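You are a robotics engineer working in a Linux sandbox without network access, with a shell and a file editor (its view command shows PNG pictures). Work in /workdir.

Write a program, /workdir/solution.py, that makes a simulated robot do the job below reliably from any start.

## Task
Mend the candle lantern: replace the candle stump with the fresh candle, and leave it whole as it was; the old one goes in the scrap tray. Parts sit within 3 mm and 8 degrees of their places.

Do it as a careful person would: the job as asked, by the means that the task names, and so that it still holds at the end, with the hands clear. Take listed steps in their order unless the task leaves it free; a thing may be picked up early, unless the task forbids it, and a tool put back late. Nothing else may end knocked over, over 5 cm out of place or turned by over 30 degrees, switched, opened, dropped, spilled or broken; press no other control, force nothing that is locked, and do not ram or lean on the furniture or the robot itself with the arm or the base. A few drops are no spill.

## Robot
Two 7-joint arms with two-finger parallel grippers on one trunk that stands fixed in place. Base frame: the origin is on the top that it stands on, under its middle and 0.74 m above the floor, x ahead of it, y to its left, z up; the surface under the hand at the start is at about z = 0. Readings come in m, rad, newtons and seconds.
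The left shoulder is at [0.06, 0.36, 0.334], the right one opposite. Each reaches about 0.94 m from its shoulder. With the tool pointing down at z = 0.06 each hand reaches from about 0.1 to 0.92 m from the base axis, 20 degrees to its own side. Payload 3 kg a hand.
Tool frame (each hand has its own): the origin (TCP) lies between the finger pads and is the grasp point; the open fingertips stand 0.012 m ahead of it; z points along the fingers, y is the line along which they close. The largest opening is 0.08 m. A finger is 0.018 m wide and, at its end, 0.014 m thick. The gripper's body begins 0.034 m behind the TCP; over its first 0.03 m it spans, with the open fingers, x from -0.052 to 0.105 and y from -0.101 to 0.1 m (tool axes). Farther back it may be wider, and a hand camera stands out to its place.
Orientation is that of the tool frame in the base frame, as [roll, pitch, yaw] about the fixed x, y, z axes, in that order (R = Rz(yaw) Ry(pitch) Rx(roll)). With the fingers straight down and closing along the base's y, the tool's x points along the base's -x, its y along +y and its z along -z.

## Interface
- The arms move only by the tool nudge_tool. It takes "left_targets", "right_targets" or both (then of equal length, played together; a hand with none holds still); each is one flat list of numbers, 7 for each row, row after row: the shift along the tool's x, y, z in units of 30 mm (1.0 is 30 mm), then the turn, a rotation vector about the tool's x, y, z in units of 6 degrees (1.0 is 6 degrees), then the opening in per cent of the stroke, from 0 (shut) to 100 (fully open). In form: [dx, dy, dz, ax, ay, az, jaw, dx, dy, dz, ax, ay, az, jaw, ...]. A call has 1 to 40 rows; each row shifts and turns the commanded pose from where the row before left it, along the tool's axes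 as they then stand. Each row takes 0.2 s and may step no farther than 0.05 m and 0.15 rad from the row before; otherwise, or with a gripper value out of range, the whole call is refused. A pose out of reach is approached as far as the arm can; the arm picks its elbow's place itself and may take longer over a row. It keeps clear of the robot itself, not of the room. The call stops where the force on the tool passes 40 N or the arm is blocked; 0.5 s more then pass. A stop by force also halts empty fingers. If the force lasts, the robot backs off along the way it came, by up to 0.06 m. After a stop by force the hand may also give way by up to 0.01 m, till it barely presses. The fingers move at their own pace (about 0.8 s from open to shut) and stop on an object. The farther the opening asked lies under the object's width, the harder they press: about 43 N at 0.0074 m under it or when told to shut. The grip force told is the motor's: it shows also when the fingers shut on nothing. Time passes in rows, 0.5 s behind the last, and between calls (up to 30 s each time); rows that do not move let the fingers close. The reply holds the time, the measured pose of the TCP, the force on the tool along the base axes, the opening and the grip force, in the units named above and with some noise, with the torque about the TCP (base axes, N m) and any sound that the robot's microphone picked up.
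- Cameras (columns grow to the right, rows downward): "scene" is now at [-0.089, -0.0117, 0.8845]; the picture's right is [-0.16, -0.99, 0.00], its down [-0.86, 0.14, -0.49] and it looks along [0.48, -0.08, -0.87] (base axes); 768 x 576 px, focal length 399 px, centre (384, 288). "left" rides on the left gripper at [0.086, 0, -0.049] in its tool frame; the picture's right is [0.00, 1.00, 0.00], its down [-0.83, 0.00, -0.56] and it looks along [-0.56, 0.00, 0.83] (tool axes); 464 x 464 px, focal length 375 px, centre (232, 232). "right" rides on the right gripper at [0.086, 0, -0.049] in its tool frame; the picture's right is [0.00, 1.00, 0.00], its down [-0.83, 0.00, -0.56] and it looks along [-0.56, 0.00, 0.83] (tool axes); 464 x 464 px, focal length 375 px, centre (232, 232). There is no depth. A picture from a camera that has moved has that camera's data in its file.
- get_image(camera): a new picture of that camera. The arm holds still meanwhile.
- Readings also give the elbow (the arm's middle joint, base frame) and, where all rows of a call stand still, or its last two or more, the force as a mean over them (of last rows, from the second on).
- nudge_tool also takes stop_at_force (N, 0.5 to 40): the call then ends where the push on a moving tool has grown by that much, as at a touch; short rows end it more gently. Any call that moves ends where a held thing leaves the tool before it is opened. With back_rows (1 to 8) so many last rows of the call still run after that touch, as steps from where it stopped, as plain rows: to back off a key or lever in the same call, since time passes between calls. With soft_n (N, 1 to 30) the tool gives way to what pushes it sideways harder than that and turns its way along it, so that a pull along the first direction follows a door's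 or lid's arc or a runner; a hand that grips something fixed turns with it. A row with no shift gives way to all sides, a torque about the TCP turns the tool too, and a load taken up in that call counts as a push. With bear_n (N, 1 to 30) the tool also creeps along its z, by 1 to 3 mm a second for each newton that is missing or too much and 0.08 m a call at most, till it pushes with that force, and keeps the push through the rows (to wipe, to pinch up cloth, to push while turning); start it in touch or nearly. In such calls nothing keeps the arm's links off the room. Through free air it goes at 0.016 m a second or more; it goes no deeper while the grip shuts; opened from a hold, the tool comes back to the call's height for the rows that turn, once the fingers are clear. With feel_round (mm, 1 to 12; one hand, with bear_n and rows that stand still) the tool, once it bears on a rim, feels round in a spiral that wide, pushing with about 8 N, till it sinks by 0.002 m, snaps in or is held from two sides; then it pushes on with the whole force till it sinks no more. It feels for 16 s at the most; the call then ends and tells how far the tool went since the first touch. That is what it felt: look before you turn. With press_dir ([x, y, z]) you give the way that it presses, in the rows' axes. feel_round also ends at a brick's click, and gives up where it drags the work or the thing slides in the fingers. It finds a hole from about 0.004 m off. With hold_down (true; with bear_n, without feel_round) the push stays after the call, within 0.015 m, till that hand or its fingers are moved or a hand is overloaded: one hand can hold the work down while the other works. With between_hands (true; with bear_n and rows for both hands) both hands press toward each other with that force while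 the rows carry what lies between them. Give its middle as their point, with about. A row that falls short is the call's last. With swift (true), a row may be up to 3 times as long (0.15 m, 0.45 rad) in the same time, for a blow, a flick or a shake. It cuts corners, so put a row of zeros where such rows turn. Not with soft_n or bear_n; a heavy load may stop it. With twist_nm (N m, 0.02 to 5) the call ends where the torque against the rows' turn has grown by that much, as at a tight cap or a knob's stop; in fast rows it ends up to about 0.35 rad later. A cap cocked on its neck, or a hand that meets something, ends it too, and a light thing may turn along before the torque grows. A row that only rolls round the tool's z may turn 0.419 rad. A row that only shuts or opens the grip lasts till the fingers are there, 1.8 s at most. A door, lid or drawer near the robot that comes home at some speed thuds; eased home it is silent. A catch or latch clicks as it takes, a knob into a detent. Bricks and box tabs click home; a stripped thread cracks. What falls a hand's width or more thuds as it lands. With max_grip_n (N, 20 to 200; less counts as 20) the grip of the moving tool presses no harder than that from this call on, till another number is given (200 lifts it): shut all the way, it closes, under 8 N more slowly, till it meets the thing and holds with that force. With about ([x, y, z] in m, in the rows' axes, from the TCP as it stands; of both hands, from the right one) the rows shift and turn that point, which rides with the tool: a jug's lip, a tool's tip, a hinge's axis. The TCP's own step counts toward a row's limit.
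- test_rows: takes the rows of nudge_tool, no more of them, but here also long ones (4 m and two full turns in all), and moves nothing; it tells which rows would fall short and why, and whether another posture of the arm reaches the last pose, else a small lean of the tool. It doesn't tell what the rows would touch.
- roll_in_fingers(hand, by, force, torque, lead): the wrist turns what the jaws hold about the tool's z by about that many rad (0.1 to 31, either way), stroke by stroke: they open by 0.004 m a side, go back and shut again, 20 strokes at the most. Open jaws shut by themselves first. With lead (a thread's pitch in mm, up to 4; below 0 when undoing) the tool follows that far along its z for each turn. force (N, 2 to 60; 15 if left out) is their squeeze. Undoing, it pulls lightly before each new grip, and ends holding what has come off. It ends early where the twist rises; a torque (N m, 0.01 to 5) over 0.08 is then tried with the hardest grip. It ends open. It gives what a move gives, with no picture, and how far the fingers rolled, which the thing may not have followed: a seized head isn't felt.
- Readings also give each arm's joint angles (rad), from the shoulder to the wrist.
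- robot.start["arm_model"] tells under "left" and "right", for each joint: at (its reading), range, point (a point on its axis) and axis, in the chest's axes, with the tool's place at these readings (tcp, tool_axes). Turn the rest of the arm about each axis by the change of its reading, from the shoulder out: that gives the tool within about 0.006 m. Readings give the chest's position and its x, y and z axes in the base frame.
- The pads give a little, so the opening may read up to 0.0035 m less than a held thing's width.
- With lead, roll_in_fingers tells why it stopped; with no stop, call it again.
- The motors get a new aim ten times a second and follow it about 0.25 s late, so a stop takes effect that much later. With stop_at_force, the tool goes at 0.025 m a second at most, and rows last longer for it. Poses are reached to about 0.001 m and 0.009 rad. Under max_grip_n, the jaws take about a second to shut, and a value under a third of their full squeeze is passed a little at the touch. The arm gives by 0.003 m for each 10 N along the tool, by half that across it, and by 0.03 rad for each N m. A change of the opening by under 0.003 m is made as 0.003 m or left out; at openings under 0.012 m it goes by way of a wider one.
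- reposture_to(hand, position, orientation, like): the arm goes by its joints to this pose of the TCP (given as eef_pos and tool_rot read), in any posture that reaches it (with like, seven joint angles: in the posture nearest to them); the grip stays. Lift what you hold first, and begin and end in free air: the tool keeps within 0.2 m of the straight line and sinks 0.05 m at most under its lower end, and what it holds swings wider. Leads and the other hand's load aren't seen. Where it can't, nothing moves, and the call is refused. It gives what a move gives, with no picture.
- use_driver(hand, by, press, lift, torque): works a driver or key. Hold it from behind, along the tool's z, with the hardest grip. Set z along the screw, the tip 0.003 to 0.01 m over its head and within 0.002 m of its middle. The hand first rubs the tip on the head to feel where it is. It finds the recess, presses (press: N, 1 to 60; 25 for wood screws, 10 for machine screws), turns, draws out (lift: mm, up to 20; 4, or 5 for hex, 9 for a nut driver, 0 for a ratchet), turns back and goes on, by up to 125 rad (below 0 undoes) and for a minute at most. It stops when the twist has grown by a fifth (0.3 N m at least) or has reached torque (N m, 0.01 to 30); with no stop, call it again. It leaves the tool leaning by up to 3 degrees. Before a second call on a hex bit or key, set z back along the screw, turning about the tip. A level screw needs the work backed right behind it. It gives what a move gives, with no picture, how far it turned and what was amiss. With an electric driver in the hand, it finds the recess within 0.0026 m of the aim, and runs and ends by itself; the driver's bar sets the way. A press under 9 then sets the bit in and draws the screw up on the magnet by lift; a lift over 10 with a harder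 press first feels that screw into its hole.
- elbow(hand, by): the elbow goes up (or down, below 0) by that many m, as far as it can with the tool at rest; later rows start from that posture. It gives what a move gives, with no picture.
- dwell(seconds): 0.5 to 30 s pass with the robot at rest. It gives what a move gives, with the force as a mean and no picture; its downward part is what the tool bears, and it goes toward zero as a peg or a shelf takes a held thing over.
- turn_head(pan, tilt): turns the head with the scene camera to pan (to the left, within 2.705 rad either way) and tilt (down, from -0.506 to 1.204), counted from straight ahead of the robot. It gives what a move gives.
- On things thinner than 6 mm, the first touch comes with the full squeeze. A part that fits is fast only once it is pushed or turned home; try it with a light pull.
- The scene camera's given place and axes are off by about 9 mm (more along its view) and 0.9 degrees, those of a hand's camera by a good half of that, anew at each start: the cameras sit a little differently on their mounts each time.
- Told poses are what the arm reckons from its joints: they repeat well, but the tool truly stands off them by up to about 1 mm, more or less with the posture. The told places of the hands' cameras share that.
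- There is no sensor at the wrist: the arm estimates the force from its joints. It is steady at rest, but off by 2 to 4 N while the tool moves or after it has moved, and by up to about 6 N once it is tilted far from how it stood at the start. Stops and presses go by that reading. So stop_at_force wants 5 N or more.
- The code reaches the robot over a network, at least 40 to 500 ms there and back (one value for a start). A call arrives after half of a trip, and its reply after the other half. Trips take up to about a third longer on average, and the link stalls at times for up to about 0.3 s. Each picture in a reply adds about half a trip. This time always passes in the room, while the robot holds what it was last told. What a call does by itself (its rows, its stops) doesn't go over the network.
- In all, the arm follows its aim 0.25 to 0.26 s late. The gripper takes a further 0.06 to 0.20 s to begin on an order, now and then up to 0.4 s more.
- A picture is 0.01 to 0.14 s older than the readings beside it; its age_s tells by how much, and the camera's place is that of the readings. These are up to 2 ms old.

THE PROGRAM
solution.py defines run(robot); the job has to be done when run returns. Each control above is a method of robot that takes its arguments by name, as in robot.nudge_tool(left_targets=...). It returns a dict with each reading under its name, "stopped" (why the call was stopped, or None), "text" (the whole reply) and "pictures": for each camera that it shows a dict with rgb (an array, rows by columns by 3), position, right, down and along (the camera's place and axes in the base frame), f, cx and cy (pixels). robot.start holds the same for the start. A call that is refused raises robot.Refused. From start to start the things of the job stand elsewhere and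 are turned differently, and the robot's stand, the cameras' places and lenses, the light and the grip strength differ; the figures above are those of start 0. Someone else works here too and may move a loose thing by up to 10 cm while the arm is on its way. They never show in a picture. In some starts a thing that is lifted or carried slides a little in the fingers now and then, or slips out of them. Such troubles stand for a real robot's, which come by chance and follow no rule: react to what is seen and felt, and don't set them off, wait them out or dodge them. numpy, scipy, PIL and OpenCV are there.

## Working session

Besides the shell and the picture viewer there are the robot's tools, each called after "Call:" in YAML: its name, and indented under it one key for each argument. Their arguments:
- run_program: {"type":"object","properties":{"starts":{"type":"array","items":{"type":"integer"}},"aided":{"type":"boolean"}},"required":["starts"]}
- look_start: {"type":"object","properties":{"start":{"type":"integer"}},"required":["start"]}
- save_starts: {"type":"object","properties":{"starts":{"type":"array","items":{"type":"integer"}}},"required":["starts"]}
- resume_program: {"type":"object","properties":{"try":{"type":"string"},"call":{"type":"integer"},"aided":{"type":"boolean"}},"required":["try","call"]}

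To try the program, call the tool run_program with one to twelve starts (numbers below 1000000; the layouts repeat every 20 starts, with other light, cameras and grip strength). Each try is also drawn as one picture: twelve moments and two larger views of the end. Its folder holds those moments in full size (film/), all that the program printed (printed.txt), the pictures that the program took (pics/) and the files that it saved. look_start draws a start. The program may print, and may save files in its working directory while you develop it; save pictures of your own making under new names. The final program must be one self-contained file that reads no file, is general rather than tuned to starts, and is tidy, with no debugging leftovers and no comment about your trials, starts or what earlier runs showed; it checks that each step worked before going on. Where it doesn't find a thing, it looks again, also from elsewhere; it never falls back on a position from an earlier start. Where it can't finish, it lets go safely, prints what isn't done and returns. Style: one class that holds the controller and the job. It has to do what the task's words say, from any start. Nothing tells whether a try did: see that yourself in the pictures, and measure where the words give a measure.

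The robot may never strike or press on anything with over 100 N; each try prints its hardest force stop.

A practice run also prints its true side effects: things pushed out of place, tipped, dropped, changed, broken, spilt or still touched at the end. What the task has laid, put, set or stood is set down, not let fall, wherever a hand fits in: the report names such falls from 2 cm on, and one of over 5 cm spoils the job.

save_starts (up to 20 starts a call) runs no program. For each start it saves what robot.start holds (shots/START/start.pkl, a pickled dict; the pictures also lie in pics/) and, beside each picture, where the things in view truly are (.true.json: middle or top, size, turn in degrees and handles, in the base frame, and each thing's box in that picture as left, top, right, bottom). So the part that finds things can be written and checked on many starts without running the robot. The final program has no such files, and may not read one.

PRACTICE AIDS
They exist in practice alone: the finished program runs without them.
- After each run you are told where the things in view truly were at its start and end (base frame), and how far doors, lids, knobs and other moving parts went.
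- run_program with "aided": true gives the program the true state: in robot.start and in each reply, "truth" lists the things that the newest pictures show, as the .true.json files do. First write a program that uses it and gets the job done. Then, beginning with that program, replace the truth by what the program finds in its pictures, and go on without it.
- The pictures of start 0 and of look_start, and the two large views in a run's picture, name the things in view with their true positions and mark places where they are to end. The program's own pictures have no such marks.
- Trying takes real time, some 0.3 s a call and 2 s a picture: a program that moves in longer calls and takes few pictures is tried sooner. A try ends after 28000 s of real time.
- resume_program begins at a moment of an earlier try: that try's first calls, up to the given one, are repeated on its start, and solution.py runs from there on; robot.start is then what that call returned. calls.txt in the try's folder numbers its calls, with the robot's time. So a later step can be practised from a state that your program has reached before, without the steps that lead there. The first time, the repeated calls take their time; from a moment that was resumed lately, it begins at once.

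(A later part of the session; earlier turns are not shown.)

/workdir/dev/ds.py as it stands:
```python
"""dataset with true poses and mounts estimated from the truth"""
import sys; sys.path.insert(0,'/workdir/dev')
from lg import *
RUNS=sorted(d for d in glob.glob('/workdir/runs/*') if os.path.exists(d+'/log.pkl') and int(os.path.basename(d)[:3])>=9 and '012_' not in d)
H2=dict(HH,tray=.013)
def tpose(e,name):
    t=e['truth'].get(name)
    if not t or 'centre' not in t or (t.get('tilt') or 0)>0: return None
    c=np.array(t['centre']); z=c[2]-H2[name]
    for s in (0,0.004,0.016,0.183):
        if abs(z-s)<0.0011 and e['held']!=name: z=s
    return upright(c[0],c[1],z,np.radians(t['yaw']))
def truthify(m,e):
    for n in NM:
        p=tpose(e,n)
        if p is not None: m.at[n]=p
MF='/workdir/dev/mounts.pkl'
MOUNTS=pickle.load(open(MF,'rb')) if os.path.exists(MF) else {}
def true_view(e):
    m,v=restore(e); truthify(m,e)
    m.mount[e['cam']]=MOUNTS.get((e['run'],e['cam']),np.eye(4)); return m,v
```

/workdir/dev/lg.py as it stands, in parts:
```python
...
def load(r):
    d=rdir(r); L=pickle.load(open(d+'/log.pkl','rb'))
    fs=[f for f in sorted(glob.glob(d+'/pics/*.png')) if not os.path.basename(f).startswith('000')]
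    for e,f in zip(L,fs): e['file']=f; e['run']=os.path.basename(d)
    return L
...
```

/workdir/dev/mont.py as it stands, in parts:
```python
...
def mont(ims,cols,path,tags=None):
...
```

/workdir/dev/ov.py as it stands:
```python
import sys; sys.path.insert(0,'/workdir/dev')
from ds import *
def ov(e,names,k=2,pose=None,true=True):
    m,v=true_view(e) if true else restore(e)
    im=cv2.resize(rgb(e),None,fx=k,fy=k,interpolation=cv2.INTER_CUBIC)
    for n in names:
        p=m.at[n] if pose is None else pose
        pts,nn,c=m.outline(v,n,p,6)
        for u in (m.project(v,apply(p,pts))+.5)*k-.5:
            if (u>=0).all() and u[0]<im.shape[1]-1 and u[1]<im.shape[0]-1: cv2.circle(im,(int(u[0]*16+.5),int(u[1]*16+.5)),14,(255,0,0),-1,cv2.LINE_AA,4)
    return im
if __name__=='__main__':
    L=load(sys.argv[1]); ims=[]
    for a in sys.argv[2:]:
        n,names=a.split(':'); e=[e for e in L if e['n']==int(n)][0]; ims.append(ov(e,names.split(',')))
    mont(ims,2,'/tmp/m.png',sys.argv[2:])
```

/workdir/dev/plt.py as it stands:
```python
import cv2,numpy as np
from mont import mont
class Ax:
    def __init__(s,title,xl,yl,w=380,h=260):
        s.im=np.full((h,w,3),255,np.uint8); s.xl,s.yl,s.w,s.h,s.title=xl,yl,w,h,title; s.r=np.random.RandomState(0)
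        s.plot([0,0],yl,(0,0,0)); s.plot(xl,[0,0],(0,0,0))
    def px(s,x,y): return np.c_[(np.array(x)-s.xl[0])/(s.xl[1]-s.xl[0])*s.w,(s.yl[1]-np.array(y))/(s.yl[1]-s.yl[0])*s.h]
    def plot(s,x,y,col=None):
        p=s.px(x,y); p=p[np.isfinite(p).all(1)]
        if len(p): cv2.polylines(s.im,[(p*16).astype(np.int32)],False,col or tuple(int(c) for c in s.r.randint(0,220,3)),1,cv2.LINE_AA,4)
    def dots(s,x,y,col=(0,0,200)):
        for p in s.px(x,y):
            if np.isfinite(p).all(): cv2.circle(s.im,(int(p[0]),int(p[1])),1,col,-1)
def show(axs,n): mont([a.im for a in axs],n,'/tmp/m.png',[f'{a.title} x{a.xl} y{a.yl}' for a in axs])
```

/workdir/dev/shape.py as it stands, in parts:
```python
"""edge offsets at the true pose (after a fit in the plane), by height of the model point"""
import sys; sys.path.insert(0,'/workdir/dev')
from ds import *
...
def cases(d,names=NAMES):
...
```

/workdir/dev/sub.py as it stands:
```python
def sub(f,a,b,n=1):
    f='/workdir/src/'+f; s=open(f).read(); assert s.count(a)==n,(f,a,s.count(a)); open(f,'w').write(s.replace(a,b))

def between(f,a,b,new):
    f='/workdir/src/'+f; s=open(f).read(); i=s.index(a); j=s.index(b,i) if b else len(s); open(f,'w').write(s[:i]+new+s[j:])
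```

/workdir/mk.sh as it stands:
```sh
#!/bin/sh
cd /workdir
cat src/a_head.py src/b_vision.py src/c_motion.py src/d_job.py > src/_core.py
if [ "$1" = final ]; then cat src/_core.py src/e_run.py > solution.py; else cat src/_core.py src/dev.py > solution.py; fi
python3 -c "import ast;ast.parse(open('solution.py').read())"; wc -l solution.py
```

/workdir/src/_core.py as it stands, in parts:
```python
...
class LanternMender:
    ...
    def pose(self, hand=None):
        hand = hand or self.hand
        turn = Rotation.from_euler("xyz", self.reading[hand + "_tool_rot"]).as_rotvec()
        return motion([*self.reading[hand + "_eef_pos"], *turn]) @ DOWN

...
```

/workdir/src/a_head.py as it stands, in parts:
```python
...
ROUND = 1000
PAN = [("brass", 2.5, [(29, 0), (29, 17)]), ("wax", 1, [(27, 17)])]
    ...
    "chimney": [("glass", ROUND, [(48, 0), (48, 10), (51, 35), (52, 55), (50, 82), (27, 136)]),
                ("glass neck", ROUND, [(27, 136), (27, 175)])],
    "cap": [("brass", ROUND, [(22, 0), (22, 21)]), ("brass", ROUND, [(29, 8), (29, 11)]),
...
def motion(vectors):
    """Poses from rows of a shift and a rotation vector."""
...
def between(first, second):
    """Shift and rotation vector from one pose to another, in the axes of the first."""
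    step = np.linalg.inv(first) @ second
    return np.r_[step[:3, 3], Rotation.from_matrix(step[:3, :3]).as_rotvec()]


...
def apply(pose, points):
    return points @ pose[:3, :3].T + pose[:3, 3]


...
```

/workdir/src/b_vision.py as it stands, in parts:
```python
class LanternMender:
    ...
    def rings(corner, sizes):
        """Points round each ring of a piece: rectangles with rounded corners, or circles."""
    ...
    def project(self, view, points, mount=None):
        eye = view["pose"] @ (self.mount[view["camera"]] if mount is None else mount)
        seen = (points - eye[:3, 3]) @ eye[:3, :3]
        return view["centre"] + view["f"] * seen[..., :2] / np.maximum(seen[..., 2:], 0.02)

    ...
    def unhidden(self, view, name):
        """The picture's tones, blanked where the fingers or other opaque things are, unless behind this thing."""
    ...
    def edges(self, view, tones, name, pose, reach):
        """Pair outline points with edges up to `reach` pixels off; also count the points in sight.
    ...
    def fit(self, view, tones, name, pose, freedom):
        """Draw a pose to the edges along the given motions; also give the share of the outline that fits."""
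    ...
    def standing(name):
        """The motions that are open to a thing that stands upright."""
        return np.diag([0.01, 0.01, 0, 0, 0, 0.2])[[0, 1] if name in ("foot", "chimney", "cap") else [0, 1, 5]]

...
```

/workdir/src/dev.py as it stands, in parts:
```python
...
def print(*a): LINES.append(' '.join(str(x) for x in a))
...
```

```bash
cd /workdir; python3 - <<'E'
import sys; sys.path.insert(0,'dev')
from ov import *
L=load('runs/011_start0'); print([(e['n'],e['where'][0],e['held']) for e in L])
L=load('runs/013_start17'); print([(e['n'],e['where'][0],e['held']) for e in L])
E
```

```text
[(10, 'overview', None), (14, 'sight', None), (16, 'sight', None), (18, 'sight', None), (20, 'sight', None), (22, 'sight', None), (24, 'sight', None), (28, 'look_round', None), (36, 'sight', None), (38, 'sight', None), (40, 'sight', None), (42, 'sight', None), (44, 'sight', None), (46, 'sight', None), (49, 'look_round', None), (52, 'pick', None), (57, 'pick', None), (62, 'pick', 'cap'), (64, 'recheck', 'cap'), (67, 'recheck', 'cap'), (73, 'is_set', None), (76, 'look_round', None), (79, 'pick', None), (83, 'pick', None), (88, 'pick', 'chimney'), (90, 'recheck', 'chimney'), (94, 'recheck', 'chimney'), (101, 'is_set', None), (105, 'look_round', None), (114, 'look_round', None), (117, 'pick', None), (120, 'pick', None), (125, 'pick', 'stump'), (128, 'recheck', 'stump'), (136, 'look_round', 'stump'), (138, 'recheck', 'stump'), (142, 'recheck', 'stump'), (149, 'is_set', None), (153, 'look_round', None), (156, 'pick', None), (160, 'pick', None), (165, 'pick', 'candle'), (167, 'recheck', 'candle'), (170, 'recheck', 'candle'), (176, 'is_set', None), (183, 'look_round', None), (186, 'pick', None), (189, 'pick', None), (195, 'pick', 'chimney'), (197, 'recheck', 'chimney'), (202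, 'recheck', 'chimney'), (208, 'is_set', None), (211, 'look_round', None), (214, 'pick', None), (217, 'pick', None), (222, 'pick', 'cap'), (224, 'recheck', 'cap'), (227, 'recheck', 'cap'), (234, 'is_set', None)]
[(10, 'overview', None), (14, 'sight', None), (16, 'sight', None), (18, 'sight', None), (20, 'sight', None), (22, 'sight', None), (24, 'sight', None), (27, 'look_round', None), (30, 'pick', None), (33, 'pick', None), (38, 'pick', 'cap'), (41, 'recheck', 'cap'), (44, 'recheck', 'cap'), (53, 'is_set', None), (56, 'look_round', None), (59, 'pick', None), (64, 'pick', None), (69, 'pick', 'chimney'), (71, 'recheck', 'chimney'), (74, 'recheck', 'chimney'), (82, 'is_set', None), (85, 'look_round', None), (88, 'pick', None), (91, 'pick', None), (99, 'pick', 'stump'), (101, 'recheck', 'stump'), (105, 'recheck', 'stump'), (112, 'is_set', None), (115, 'look_round', None), (118, 'pick', None), (121, 'pick', None), (129, 'pick', 'candle'), (131, 'recheck', 'candle'), (135, 'recheck', 'candle'), (145, 'recheck', 'candle'), (155, 'recheck', 'candle'), (166, 'recheck', 'candle'), (176, 'recheck', 'candle'), (186, 'recheck', 'candle'), (194, 'look_round', 'candle'), (196, 'recheck', 'candle'), (201, 'recheck', 'candle'), (211, 'is_set', None), (214, 'look_round', None), (217, 'pick', None), (220, 'pick', None), (226, 'pick', 'chimney'), (228, 'recheck', 'chimney'), (231, 'recheck', 'chimney'), (239, 'is_set', None), (242, 'look_round', None), (246, 'pick', None), (249, 'pick', None), (254, 'pick', 'cap'), (257, 'recheck', 'cap'), (260, 'recheck', 'cap'), (267, 'is_set', None)]
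```

```bash
cd /workdir; python3 - <<'E'
import sys; sys.path.insert(0,'dev')
from ov import *
L={e['n']:e for e in load('runs/011_start0')}; K={e['n']:e for e in load('runs/013_start17')}
ims=[]
for e,n in ((L[156],'candle'),(L[117],'stump'),(K[118],'candle'),(K[112],'stump')):
    im=ov(e,[n],3); m,v=true_view(e); u=(m.project(v,apply(m.at[n],np.array([0,0,.035])))*3).astype(int); ims.append(im[max(0,u[1]-400):max(0,u[1]-400)+760,u[0]-380:u[0]+380])
mont(ims,2,'/tmp/m.png',list('abcd'))
E
```

```text
(no output)
```

View /tmp/m.png

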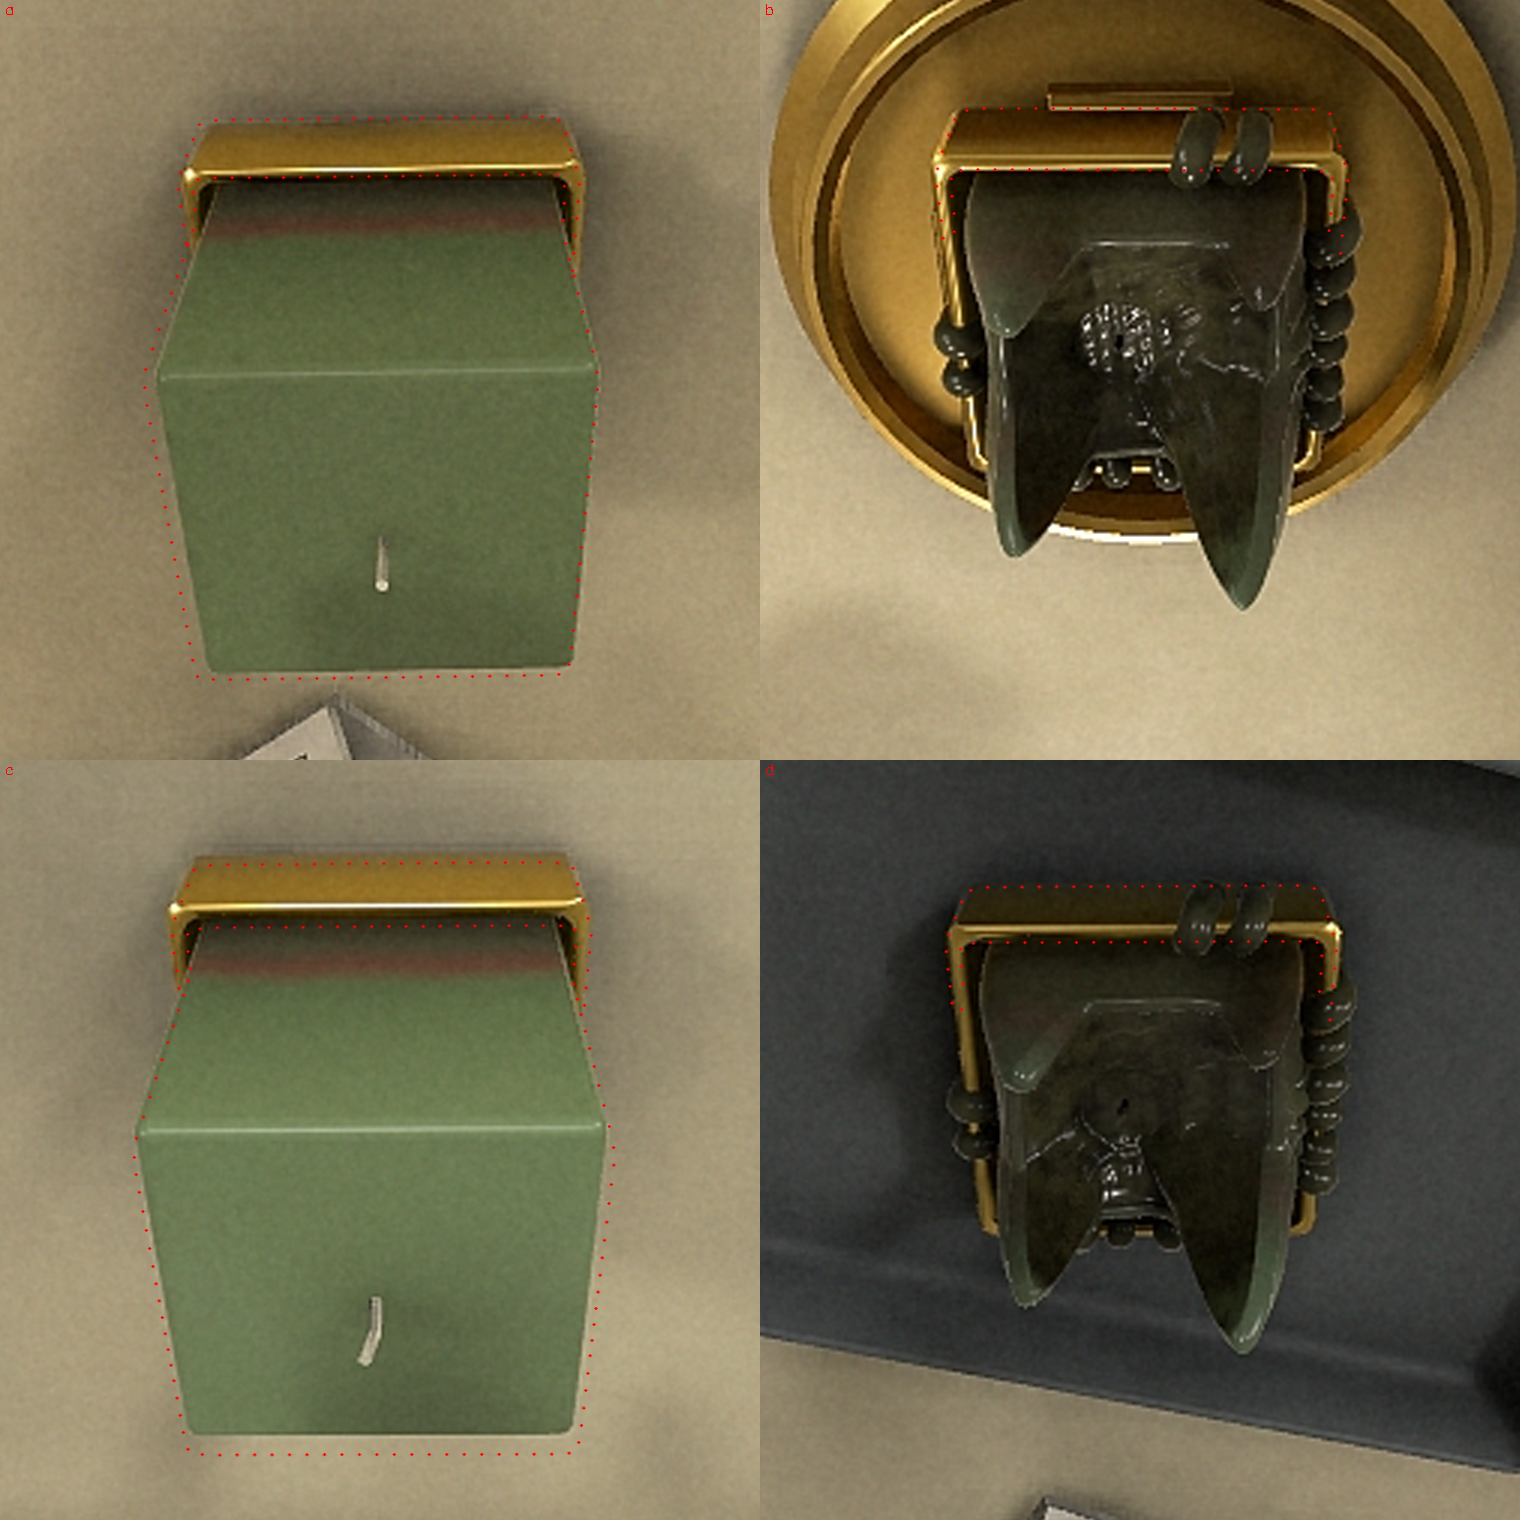

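```bash
cd /workdir; cat > dev/refit.py <<'E'
import sys; sys.path.insert(0,'/workdir/dev')
from shape import *
import lg
def mk(n,p):
    if n=='foot': return [("brass",ROUND,[(p[0],0),(p[0],p[1]),(57,16)]),("brass",ROUND,[(p[2],16),(p[2],p[3])])]
    if n=='cap': return [("brass",ROUND,[(p[0],0),(p[0],21)]),("brass",ROUND,[(p[1],8),(p[1],p[2])]),("brass",ROUND,[(p[3],p[4]),(p[3],p[5]),(18,31),(5,35)]),("brass",ROUND,[(5,35),(p[6],39),(p[6],p[7]),(p[8],p[9])])]
    if n=='candle': return [("brass",p[0],[(p[1],0),(p[2],p[3])]),("wax",1,[(p[4],p[3])]),("wax",p[5],[(p[6],17),(p[7],p[8])])]
    if n=='chimney': return [("glass",ROUND,[(p[0],0),(p[0],10),(p[1],35),(p[2],55),(p[3],82),(p[4],p[5])]),("glass neck",ROUND,[(p[4],p[5]),(p[6],p[7])])]
    if n=='tray': return [("steel",p[0],[(p[1],p[2],0,0),(p[3],p[4],0,p[5])])]
P0={'foot':[62,11,53.5,25],'cap':[22,29,11,29,21,23,8,48,5,52],'candle':[2.5,29,29,17,27,1.5,25,25,62],'chimney':[48,51,52,50,27,136,27,175],'tray':[12,100,65,100,65,26]}
def job(n):
    C=[(e,dict(m.mount),v,p,m.unhidden(v,n)) for d in RUNS for e,m,v,_,p in cases(d,[n]) if not (n=='candle' and e['on'][n]=='foot')]
    C=C[::len(C)//120+1]; m=lg._m; par=np.array(P0[n],float)
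    def setp(par): m.pieces[n]=[(a,m.rings(b,c)) for a,b,c in mk(n,par)]
    def hd(v,p,f):
        o=[]
        for a,r in m.pieces[n]:
            px=m.project(v,apply(p,r.reshape(-1,3))); h=cv2.convexHull(px.astype(np.float32),returnPoints=False)[:,0]; h=np.r_[h,h[0]]
            s=np.diff(px[h],axis=0); nn=s[:,::-1]*[1,-1]/(np.hypot(*s.T)[:,None]+1e-9)
            o.append((f@nn.T-(px[h[1:]]*nn).sum(1)).max(1))
        return np.array(o)
    for it in range(3):
        setp(par); D=[]
        for e,mo,v,p,t in C:
            m.mount=mo; q,sh=m.fit(v,t,n,p,m.standing(n))
            (_,pts,nr,f),off,ins=m.edges(v,t,n,q,4)
            if len(f)<10: continue
            idx=np.abs(hd(v,q,m.project(v,apply(q,pts)))).argmin(0)
            D.append((mo,v,p,q,f[::2],idx[::2]))
        def res(x):
            setp(x); o=[]
            for mo,v,p,q,f,idx in D:
                m.mount=mo; w=min(1,np.linalg.norm((v['pose']-p)[:3,3])/0.2)
                o.append(w*hd(v,p,f)[idx,np.arange(len(f))]*0.5); o.append(w*hd(v,q,f)[idx,np.arange(len(f))])
            return np.concatenate(o+[(x-P0[n])*3])
        r=least_squares(res,par,loss='soft_l1',f_scale=0.5,max_nfev=4,diff_step=0.003); par=r.x
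        print(n,len(D),par,np.median(np.abs(r.fun)).round(3),flush=True)
with Pool(2) as P: P.map(job,sys.argv[1:],1)
E
export OMP_NUM_THREADS=1 OPENBLAS_NUM_THREADS=1; time python3 -W ignore dev/refit.py foot cap candle chimney tray
```

```text
Shell command timed out.
Tool interaction exceeded 880.0 seconds.
```

```bash

```

```text
(no output)
```

```bash
cd /workdir; pkill -f refit.py; sed -i 's/^with Pool(2) as P: P.map(job,sys.argv\[1:\],1)/cv2.setNumThreads(1)\nfor n in sys.argv[1:]: job(n)/' dev/refit.py; export OMP_NUM_THREADS=1 OPENBLAS_NUM_THREADS=1; free -m | head -2; time timeout 120 python3 -W ignore dev/refit.py tray
```

```text
               total        used        free      shared  buff/cache   available
Mem:            3984         285        3797          13          51        3699
tray 60 [ 9.4  99.73 64.71 99.99 65.   25.54] 0.435
tray 60 [  8.79  99.56  64.51 100.04  65.03  25.26] 0.351
tray 59 [  8.67  99.43  64.41 100.11  65.07  25.05] 0.347
real	0m8.744s
user	0m8.127s
sys	0m0.427s
```

```bash
cd /workdir; python3 - <<'E'
s=open('dev/refit.py').read()
s=s.replace("""    C=[(e,dict(m.mount),v,p,m.unhidden(v,n)) for d in RUNS for e,m,v,_,p in cases(d,[n]) if not (n=='candle' and e['on'][n]=='foot')]
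    C=C[::len(C)//120+1]; m""","""    import itertools
    C=[(e,dict(m.mount),dict(v,tones=None),p,m.unhidden(v,n)) for e,m,v,_,p in itertools.islice((c for d in RUNS for c in cases(d,[n])),0,None,{'foot':5,'cap':3}.get(n,1)) if not (n=='candle' and e['on'][n]=='foot')]
    m""")
open('dev/refit.py','w').write(s)
E
export OMP_NUM_THREADS=1 OPENBLAS_NUM_THREADS=1; (timeout 250 python3 -W ignore dev/refit.py foot candle > /tmp/a.txt &  timeout 250 python3 -W ignore dev/refit.py cap chimney > /tmp/b.txt; wait); cat /tmp/a.txt /tmp/b.txt
```

```text
foot 133 [62.06 11.07 53.47 24.57] 0.393
foot 133 [62.1  10.98 53.33 24.59] 0.388
foot 133 [62.15 10.88 53.36 24.48] 0.388
candle 126 [ 2.68 28.92 29.36 16.58 26.51  0.59 24.71 24.91 62.23] 0.544
candle 126 [ 2.76 28.86 29.46 16.3  26.21  0.46 24.69 24.89 62.35] 0.52
candle 126 [ 2.77 28.81 29.48 16.22 26.08  0.42 24.7  24.86 62.45] 0.512
cap 143 [22.04 29.   11.25 29.06 20.96 23.11  7.93 48.09  4.93 51.54] 0.39
cap 143 [22.05 28.98 11.48 29.06 20.99 23.16  7.93 48.12  4.94 51.5 ] 0.383
cap 143 [22.04 28.97 11.6  29.05 21.   23.18  7.92 48.15  4.9  51.53] 0.381
chimney 81 [ 48.24  51.27  52.03  50.13  26.58 139.06  27.1  174.88] 0.501
chimney 81 [ 48.37  51.42  52.11  50.16  26.41 139.97  27.16 174.73] 0.463
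chimney 81 [ 48.47  51.51  52.17  50.18  26.35 140.08  27.2  174.6 ] 0.451
```

```bash
cd /workdir; python3 - <<'E'
import sys; sys.path.insert(0,'dev')
from sub import *
between('a_head.py','PAN = ','    "leaflet"','''PAN = [("brass", 2.7, [(28.9, 0), (29.4, 16.3)]), ("wax", 1, [(26.2, 16.3)])]
SHAPES = {
    "foot": [("brass", ROUND, [(62.1, 0), (62.1, 11), (57, 16)]), ("brass", ROUND, [(53.4, 16), (53.4, 24.6)])],
    "chimney": [("glass", ROUND, [(48.5, 0), (48.5, 10), (51.5, 35), (52.2, 55), (50.2, 82), (26.5, 140)]),
                ("glass neck", ROUND, [(26.5, 140), (27.2, 175)])],
    "cap": [("brass", ROUND, [(22, 0), (22, 21)]), ("brass", ROUND, [(29, 8), (29, 11.5)]),
            ("brass", ROUND, [(29, 21), (29, 23), (18, 31), (5, 35)]),
            ("brass", ROUND, [(5, 35), (8, 39), (8, 48), (5, 51.6)])],
    "candle": PAN + [("wax", 0.5, [(24.8, 17), (24.8, 62.4)])],
    "stump": PAN + [("wax", 3, [(24.8, 17), (24.5, 33)]), (None, 3, [(22, 33), (19, 57)])],
    "tray": [("steel", 9, [(99.5, 64.5, 0, 0), (100, 65, 0, 25)])],
''')
E
./mk.sh; export OMP_NUM_THREADS=1 OPENBLAS_NUM_THREADS=1; timeout 200 python3 dev/mnt.py | sort -t_ -k2 | awk '{print $NF}' | sort | tr '\n' ' '; echo;  timeout 200 python3 -W ignore dev/shape.py
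```

```text
1025 solution.py
0.41 0.41 0.45 0.46 0.49 0.49 0.49 0.49 0.5 0.5 0.51 0.52 0.53 0.55 0.56 0.56 0.58 0.59 0.6 0.61 0.61 0.61 0.62 0.62 0.63 0.63 0.65 0.65 0.65 0.65 0.66 0.66 0.66 0.67 0.71 0.75 0.77 0.86 0.92 
foot 663 xy err pct50/90/99 [0.5  1.51 3.57] yaw [0. 0. 0.] share pct1/10/50 [0.36 0.52 0.64]
     z0:-0.3/-0.5/-0.2 z12:0.8/-0.0/-0.1 z24:0.1/-0.6/-1.1
cap 429 xy err pct50/90/99 [0.62 1.58 2.6 ] yaw [0. 0. 0.] share pct1/10/50 [0.55 0.76 0.87]
     z8:-0.8/0.0/-0.3 z12:0.7/-0.4/-0.4 z20:1.4/-0.4/-0.4 z24:0.2/0.1/-0.2 z48:-0.1/-0.3/-0.2 z52:-1.0/-0.4/-0.0
candle 136 xy err pct50/90/99 [0.92 1.78 3.1 ] yaw [0.47 1.88 3.37] share pct1/10/50 [0.46 0.66 0.77]
     z0:-0.0/0.0/-0.4 z16:-0.1/-0.3/-0.4 z62:-0.1/-0.3/-0.5
stump 127 xy err pct50/90/99 [ 2.25  4.31 10.78] yaw [0.83 4.55 9.63] share pct1/10/50 [0.2  0.34 0.45]
     z0:0.4/0.1/-0.2 z16:-0.7/0.1/0.1 z32:0.0/-1.6/0.1
chimney 81 xy err pct50/90/99 [0.69 1.61 2.38] yaw [0. 0. 0.] share pct1/10/50 [0.48 0.58 0.89]
     z0:-/0.0/0.0 z36:-/-0.0/-0.3 z56:-/-0.1/-0.3 z82:-0.3/-0.4/-0.6 z176:-0.3/-0.6/-0.7
tray 61 xy err pct50/90/99 [1.49 2.99 4.7 ] yaw [0.14 0.45 1.52] share pct1/10/50 [0.2  0.59 0.73]
     z0:-/-0.1/-0.2 z24:-0.0/-0.0/-0.2
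```

```bash
cd /workdir; cat > dev/worst.py <<'E'
import sys; sys.path.insert(0,'/workdir/dev')
from ov import *
O=pickle.load(open('/tmp/shape.pkl','rb')); n=sys.argv[1]
import collections
G=collections.defaultdict(list)
for x in O:
    if x[0]==n: G[x[3],x[4],x[10],x[11]].append((np.hypot(*x[5][:2])*1000,x[6],abs(np.degrees(x[5][5]))))
for k,v in sorted(G.items(),key=str):
    v=np.array(v); print(k,len(v),'err',np.percentile(v[:,0],[50,90,100]),'share',np.percentile(v[:,1],[0,10,50]),'yaw',np.percentile(v[:,2],[50,100]))
o=sorted([x for x in O if x[0]==n and (len(sys.argv)<3 or x[3] in sys.argv[2:])],key=lambda x:-np.hypot(*x[5][:2]))[:12]
ims=[];ls=[]
for x in o:
    e=[e for e in load('/workdir/runs/'+x[1]) if e['n']==x[2]][0]; p=tpose(e,n)
    ims.append(ov(e,[n],1,p@motion(x[5]))); ls.append(f'{x[1]} {x[2]} {x[5][:2]*1000} {x[6]:.2f}')
mont(ims,4,'/tmp/m.png',ls)
E
python3 dev/worst.py foot pick recheck is_set
```

```text
('is_set', None, None, 'foot') 19 err [0.92 1.84 3.95] share [0.44 0.5  0.55] yaw [0. 0.]
('is_set', None, None, 'table') 14 err [0.79 3.33 3.41] share [0.61 0.64 0.75] yaw [0. 0.]
('look_round', 'candle', None, 'table') 1 err [0.14 0.14 0.14] share [0.94 0.94 0.94] yaw [0. 0.]
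('look_round', None, None, 'foot') 61 err [0.5  1.61 3.84] share [0.51 0.54 0.63] yaw [0. 0.]
('look_round', None, None, 'table') 35 err [0.36 1.07 1.43] share [0.83 0.89 0.93] yaw [0. 0.]
('pick', 'cap', None, 'foot') 22 err [0.44 1.03 1.45] share [0.48 0.52 0.62] yaw [0. 0.]
('pick', 'stump', None, 'table') 22 err [0.29 0.77 1.76] share [0.51 0.6  0.79] yaw [0. 0.]
('pick', None, None, 'foot') 108 err [0.43 0.95 1.62] share [0.46 0.51 0.63] yaw [0. 0.]
('pick', None, None, 'table') 57 err [0.31 0.84 4.  ] share [0.21 0.63 0.69] yaw [0. 0.]
('recheck', 'candle', None, 'table') 65 err [0.43 0.98 1.41] share [0.32 0.42 0.79] yaw [0. 0.]
('recheck', 'cap', None, 'foot') 18 err [0.91 1.65 2.55] share [0.47 0.5  0.54] yaw [0. 0.]
('sight', None, None, 'foot') 227 err [0.72 1.78 5.19] share [0.38 0.52 0.58] yaw [0. 0.]
('sight', None, None, 'table') 13 err [0.83 1.63 1.92] share [0.61 0.76 0.88] yaw [0. 0.]
('true_pose', None, None, 'table') 1 err [0.9 0.9 0.9] share [0.9 0.9 0.9] yaw [0. 0.]
```

View /tmp/m.png

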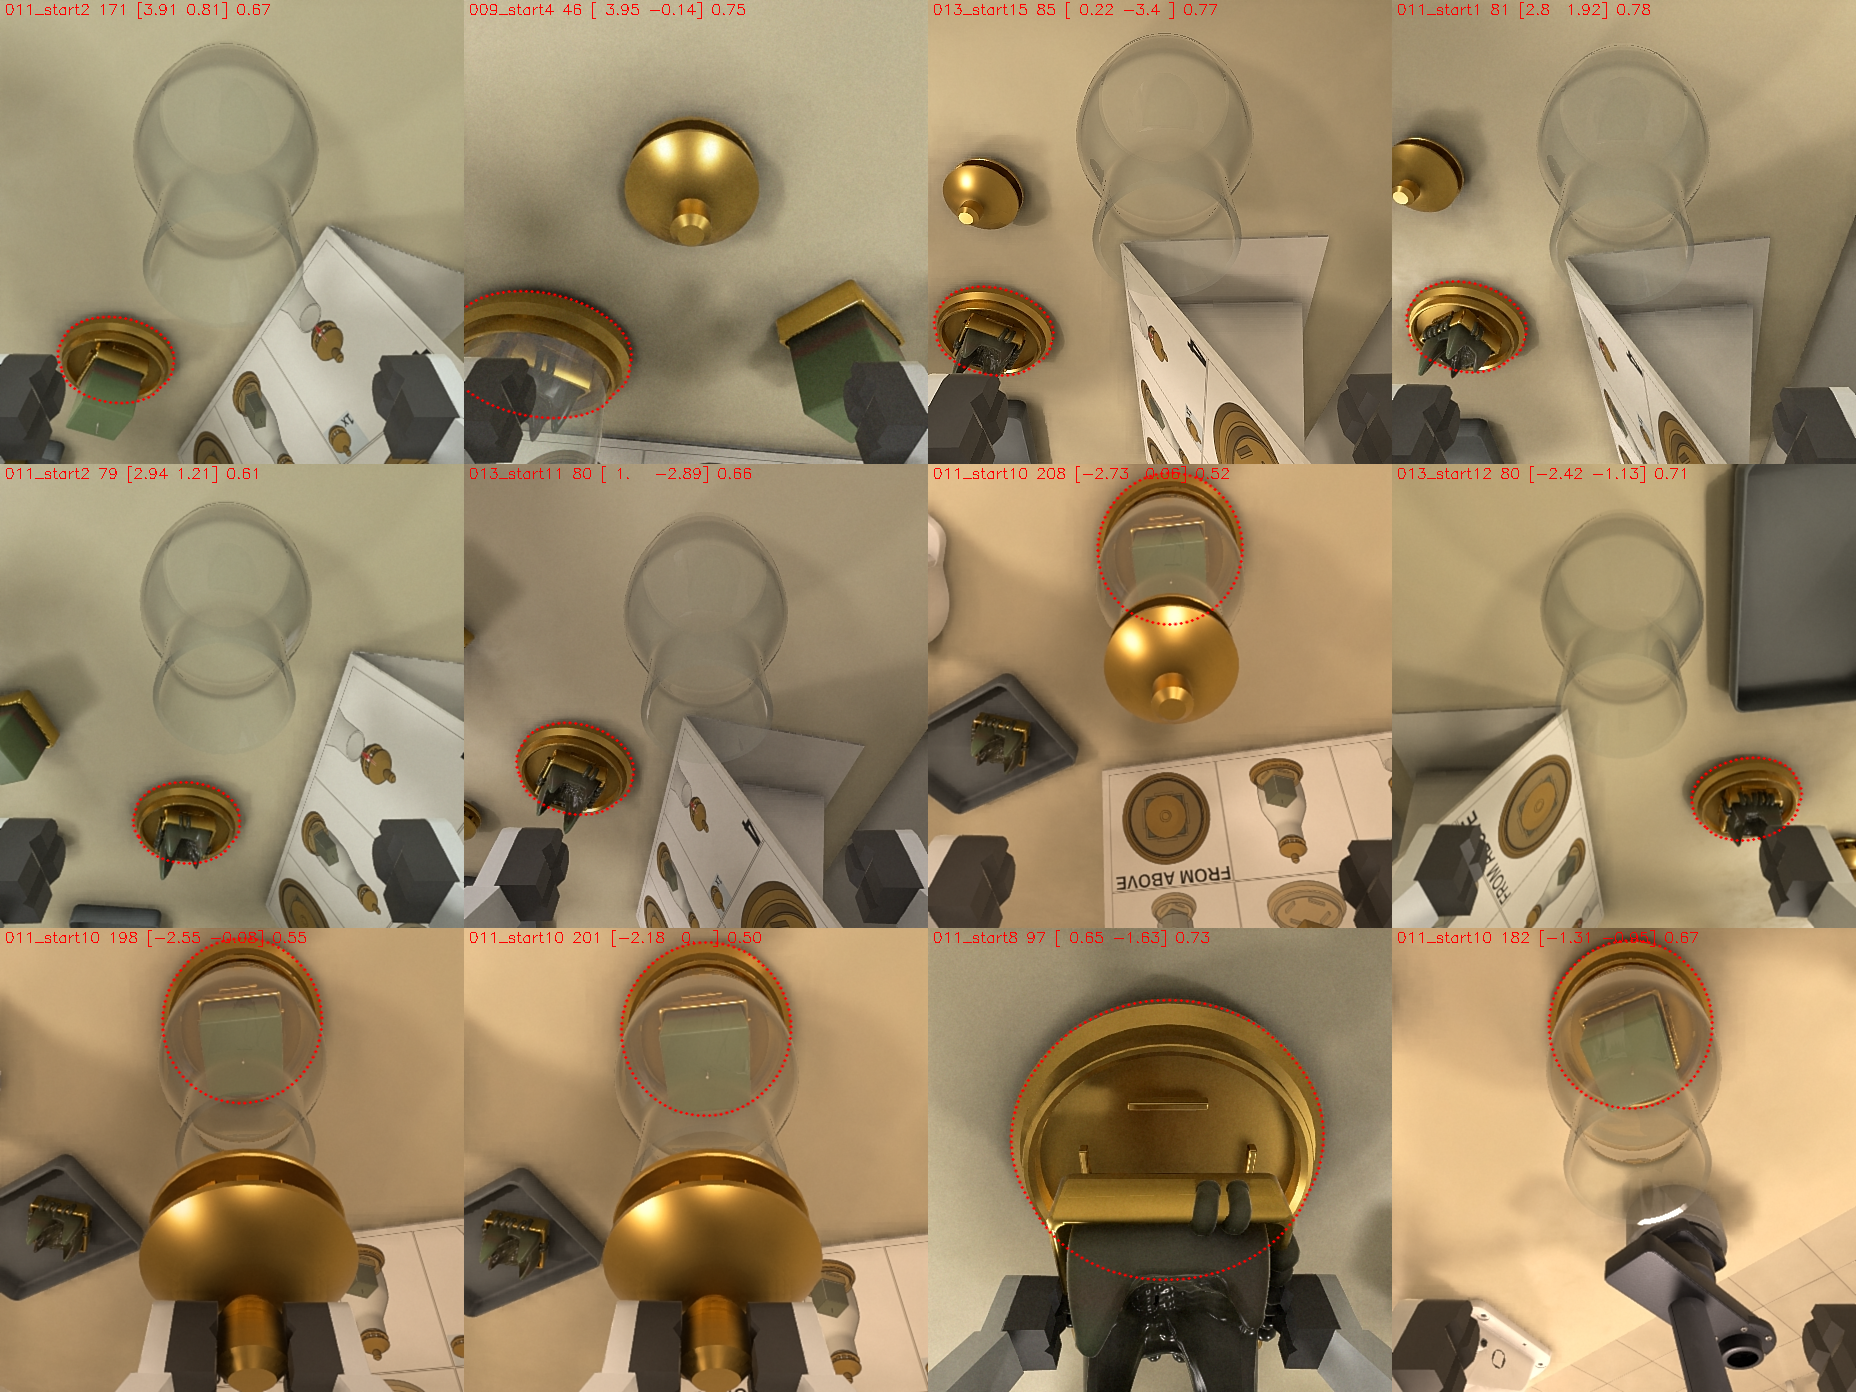

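```bash
cd /workdir; python3 - <<'E'
import sys; sys.path.insert(0,'dev')
from ds import *
O=pickle.load(open('/tmp/shape.pkl','rb'))
for run in ('011_start10',):
    L={e['n']:e for e in load('runs/'+run)}
    for x in O:
        if x[1]==run and x[0] in('foot','cap','candle','chimney'):
            e=L[x[2]]; m,v=true_view(e); p=tpose(e,x[0]); d=p[:3,:3]@x[5][:3]; h=m.pose()
            print(x[2],x[3][:6],x[0],'base',(d[:2]*1000).round(1),'hand',((h[:3,:3].T@d)[:2]*1000).round(1),'z',h[2,3].round(2),'q',np.round(e['reading'][e['hand']+'_joint angles'],1))
E
```

```text
17 sight foot base [-2.   2.3] hand [ 2.9 -0.9] z 0.36 q [ 1.2 -0.1  0.   2.1  0.   1.1 -2.5]
17 sight cap base [-1.9  1.9] hand [ 2.6 -0.7] z 0.36 q [ 1.2 -0.1  0.   2.1  0.   1.1 -2.5]
20 sight foot base [-0.6  1.9] hand [ 1.7 -1.1] z 0.3 q [ 1.2 -0.1  0.1  2.3  0.   1.  -2.5]
20 sight cap base [-1.   1.1] hand [ 1.5 -0.2] z 0.3 q [ 1.2 -0.1  0.1  2.3  0.   1.  -2.5]
22 sight foot base [1.3 2.4] hand [0.5 2.7] z 0.3 q [ 1.  -0.2  0.3  2.4  0.1  1.   1. ]
22 sight cap base [0.3 2. ] hand [-0.4  2. ] z 0.3 q [ 1.  -0.2  0.3  2.4  0.1  1.   1. ]
24 sight foot base [0.  0.8] hand [-0.7 -0.4] z 0.3 q [ 1.1 -0.1  0.2  2.3  0.   1.  -0.8]
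24 sight cap base [0.1 1.2] hand [-1.1 -0.4] z 0.3 q [ 1.1 -0.1  0.2  2.3  0.   1.  -0.8]
27 sight foot base [0.9 0.8] hand [-1.1  0.4] z 0.3 q [ 1.2 -0.3  0.2  2.4  0.1  1.  -0.7]
27 sight cap base [1.2 1.1] hand [-1.6  0.5] z 0.3 q [ 1.2 -0.3  0.2  2.4  0.1  1.  -0.7]
29 sight foot base [ 0.4 -0. ] hand [-0.1  0.3] z 0.3 q [ 1.1 -0.3  0.1  2.5  0.   1.  -0.9]
29 sight cap base [0.5 0.4] hand [-0.6  0.3] z 0.3 q [ 1.1 -0.3  0.1  2.5  0.   1.  -0.9]
32 look_r foot base [-0.4  0.4] hand [ 0.1 -0.6] z 0.33 q [ 1.2 -0.2  0.1  2.3  0.   1.  -1.4]
32 look_r cap base [-0.2  0.6] hand [-0.1 -0.6] z 0.33 q [ 1.2 -0.2  0.1  2.3  0.   1.  -1.4]
35 pick foot base [0.6 0.9] hand [-1.1 -0.1] z 0.28 q [ 1.2 -0.1  0.2  2.4  0.   0.9 -0.9]
35 pick cap base [0.6 1. ] hand [-1.1 -0.2] z 0.28 q [ 1.2 -0.1  0.2  2.4  0.   0.9 -0.9]
38 pick foot base [1.2 1.1] hand [-1.6  0.2] z 0.23 q [ 1.1 -0.1  0.2  2.4  0.   0.8 -0.9]
38 pick cap base [ 0.3 -0.2] hand [-0.   0.3] z 0.23 q [ 1.1 -0.1  0.2  2.4  0.   0.8 -0.9]
43 pick foot base [0.5 0.9] hand [-1.  -0.2] z 0.27 q [ 1.1 -0.1  0.2  2.4  0.   0.9 -0.9]
54 is_set cap base [0.9 1.4] hand [-1.6 -0.2] z 0.12 q [ 0.9  0.1 -0.   2.6  0.   0.4 -1.4]
57 look_r foot base [-0.2  0.3] hand [ 0.  -0.4] z 0.32 q [ 1.  -0.2  0.2  2.3  0.   1.  -1.4]
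60 pick foot base [0.8 1.1] hand [-1.3  0.2] z 0.24 q [ 1.  -0.1  0.3  2.4  0.   0.8 -0.7]
63 pick foot base [0.8 1.1] hand [-1.3  0.3] z 0.17 q [ 1.   0.1  0.3  2.5 -0.   0.6 -0.6]
81 is_set cap base [-0.5 -0.8] hand [ 0.9 -0.1] z 0.25 q [ 0.6 -0.1 -0.3  2.4 -0.   0.8 -1.7]
81 is_set chimney base [-0.8  0. ] hand [ 0.3 -0.8] z 0.25 q [ 0.6 -0.1 -0.3  2.4 -0.   0.8 -1.7]
84 look_r foot base [-0.2  0.6] hand [-0.2 -0.6] z 0.32 q [ 1.  -0.2  0.2  2.3  0.1  1.  -1.4]
87 pick foot base [-0.2  0.8] hand [ 0.5 -0.7] z 0.12 q [ 1.1  0.2  0.2  2.5 -0.1  0.5 -2.2]
91 pick foot base [0.1 0.6] hand [ 0.1 -0.5] z 0.04 q [ 1.1  0.4  0.2  2.4 -0.2  0.3 -2.1]
99 pick foot base [-0.5  0.9] hand [ 0.8 -0.6] z 0.07 q [ 1.1  0.3  0.2  2.5 -0.2  0.4 -2.1]
123 look_r cap base [-0.5  0.6] hand [ 0.5 -0.6] z 0.32 q [ 0.1 -0.7  0.4  2.7  0.3  1.1 -2.8]
123 look_r candle base [-3.   0.5] hand [ 3.  -0.5] z 0.32 q [ 0.1 -0.7  0.4  2.7  0.3  1.1 -2.8]
126 pick candle base [0.1 0.6] hand [-0.5  0.2] z 0.11 q [-0.3 -0.3  1.1  2.9  0.7  0.4 -1.2]
130 pick candle base [0.1 0.2] hand [-0.2  0.2] z 0.04 q [-1.1 -0.5  2.1  2.8  1.4  0.5 -1.7]
138 rechec foot base [-1.   0.1] hand [1.  0.3] z 0.11 q [-0.8 -0.4  2.2  2.4  0.6  0.5 -2.6]
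141 rechec foot base [-1.1  0.4] hand [1.2 0.1] z 0.07 q [-0.9 -0.5  2.4  2.4  0.7  0.5 -2.8]
148 is_set foot base [-0.4  0.1] hand [0.4 0.1] z 0.15 q [-0.7 -0.3  2.   2.5  0.4  0.6 -2.5]
148 is_set candle base [-1.3  0.4] hand [1.3 0.2] z 0.15 q [-0.7 -0.3  2.   2.5  0.4  0.6 -2.5]
152 look_r chimney base [-3.4 -1. ] hand [3.5 0.1] z 0.32 q [ 0.2 -0.1  0.   2.2  0.   1.  -2.6]
155 pick chimney base [-1.4  1.2] hand [-0.9  1.6] z 0.22 q [ 0.1 -0.   0.2  2.4  0.   0.8  0.7]
161 pick chimney base [-1.6  1.2] hand [-1.1  1.7] z 0.16 q [ 0.1  0.1  0.1  2.4 -0.   0.6  0.7]
182 is_set foot base [-0.3  1.6] hand [ 1.4 -0.9] z 0.26 q [ 1.1 -0.1  0.2  2.4  0.   0.9 -2.6]
185 look_r foot base [-3.8 -0.5] hand [3.5 1.5] z 0.32 q [ 0.8 -0.2 -0.   2.3 -0.   1.  -2.6]
185 look_r cap base [-1.9  1.8] hand [ 2.3 -1.3] z 0.32 q [ 0.8 -0.2 -0.   2.3 -0.   1.  -2.6]
188 pick cap base [0.7 1.1] hand [-1.2 -0.5] z 0.1 q [ 0.8  0.2  0.   2.6 -0.   0.4 -1.6]
191 pick cap base [-0.8 -0.5] hand [ 0.9 -0.1] z 0.05 q [ 0.9  0.3 -0.   2.6  0.   0.3 -1.6]
198 rechec foot base [1.  2.4] hand [-0.4  2.5] z 0.27 q [ 1.2 -0.1  0.1  2.4  0.   0.9  0.8]
201 rechec foot base [0.9 2. ] hand [-0.2  2.2] z 0.25 q [ 1.2 -0.1  0.1  2.4  0.   0.8  0.8]
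208 is_set foot base [1.2 2.5] hand [-0.2  2.7] z 0.3 q [ 1.2 -0.2  0.2  2.3  0.   1.   0.8]
208 is_set cap base [0.3 2.2] hand [-0.9  2.1] z 0.3 q [ 1.2 -0.2  0.2  2.3  0.   1.   0.8]
```

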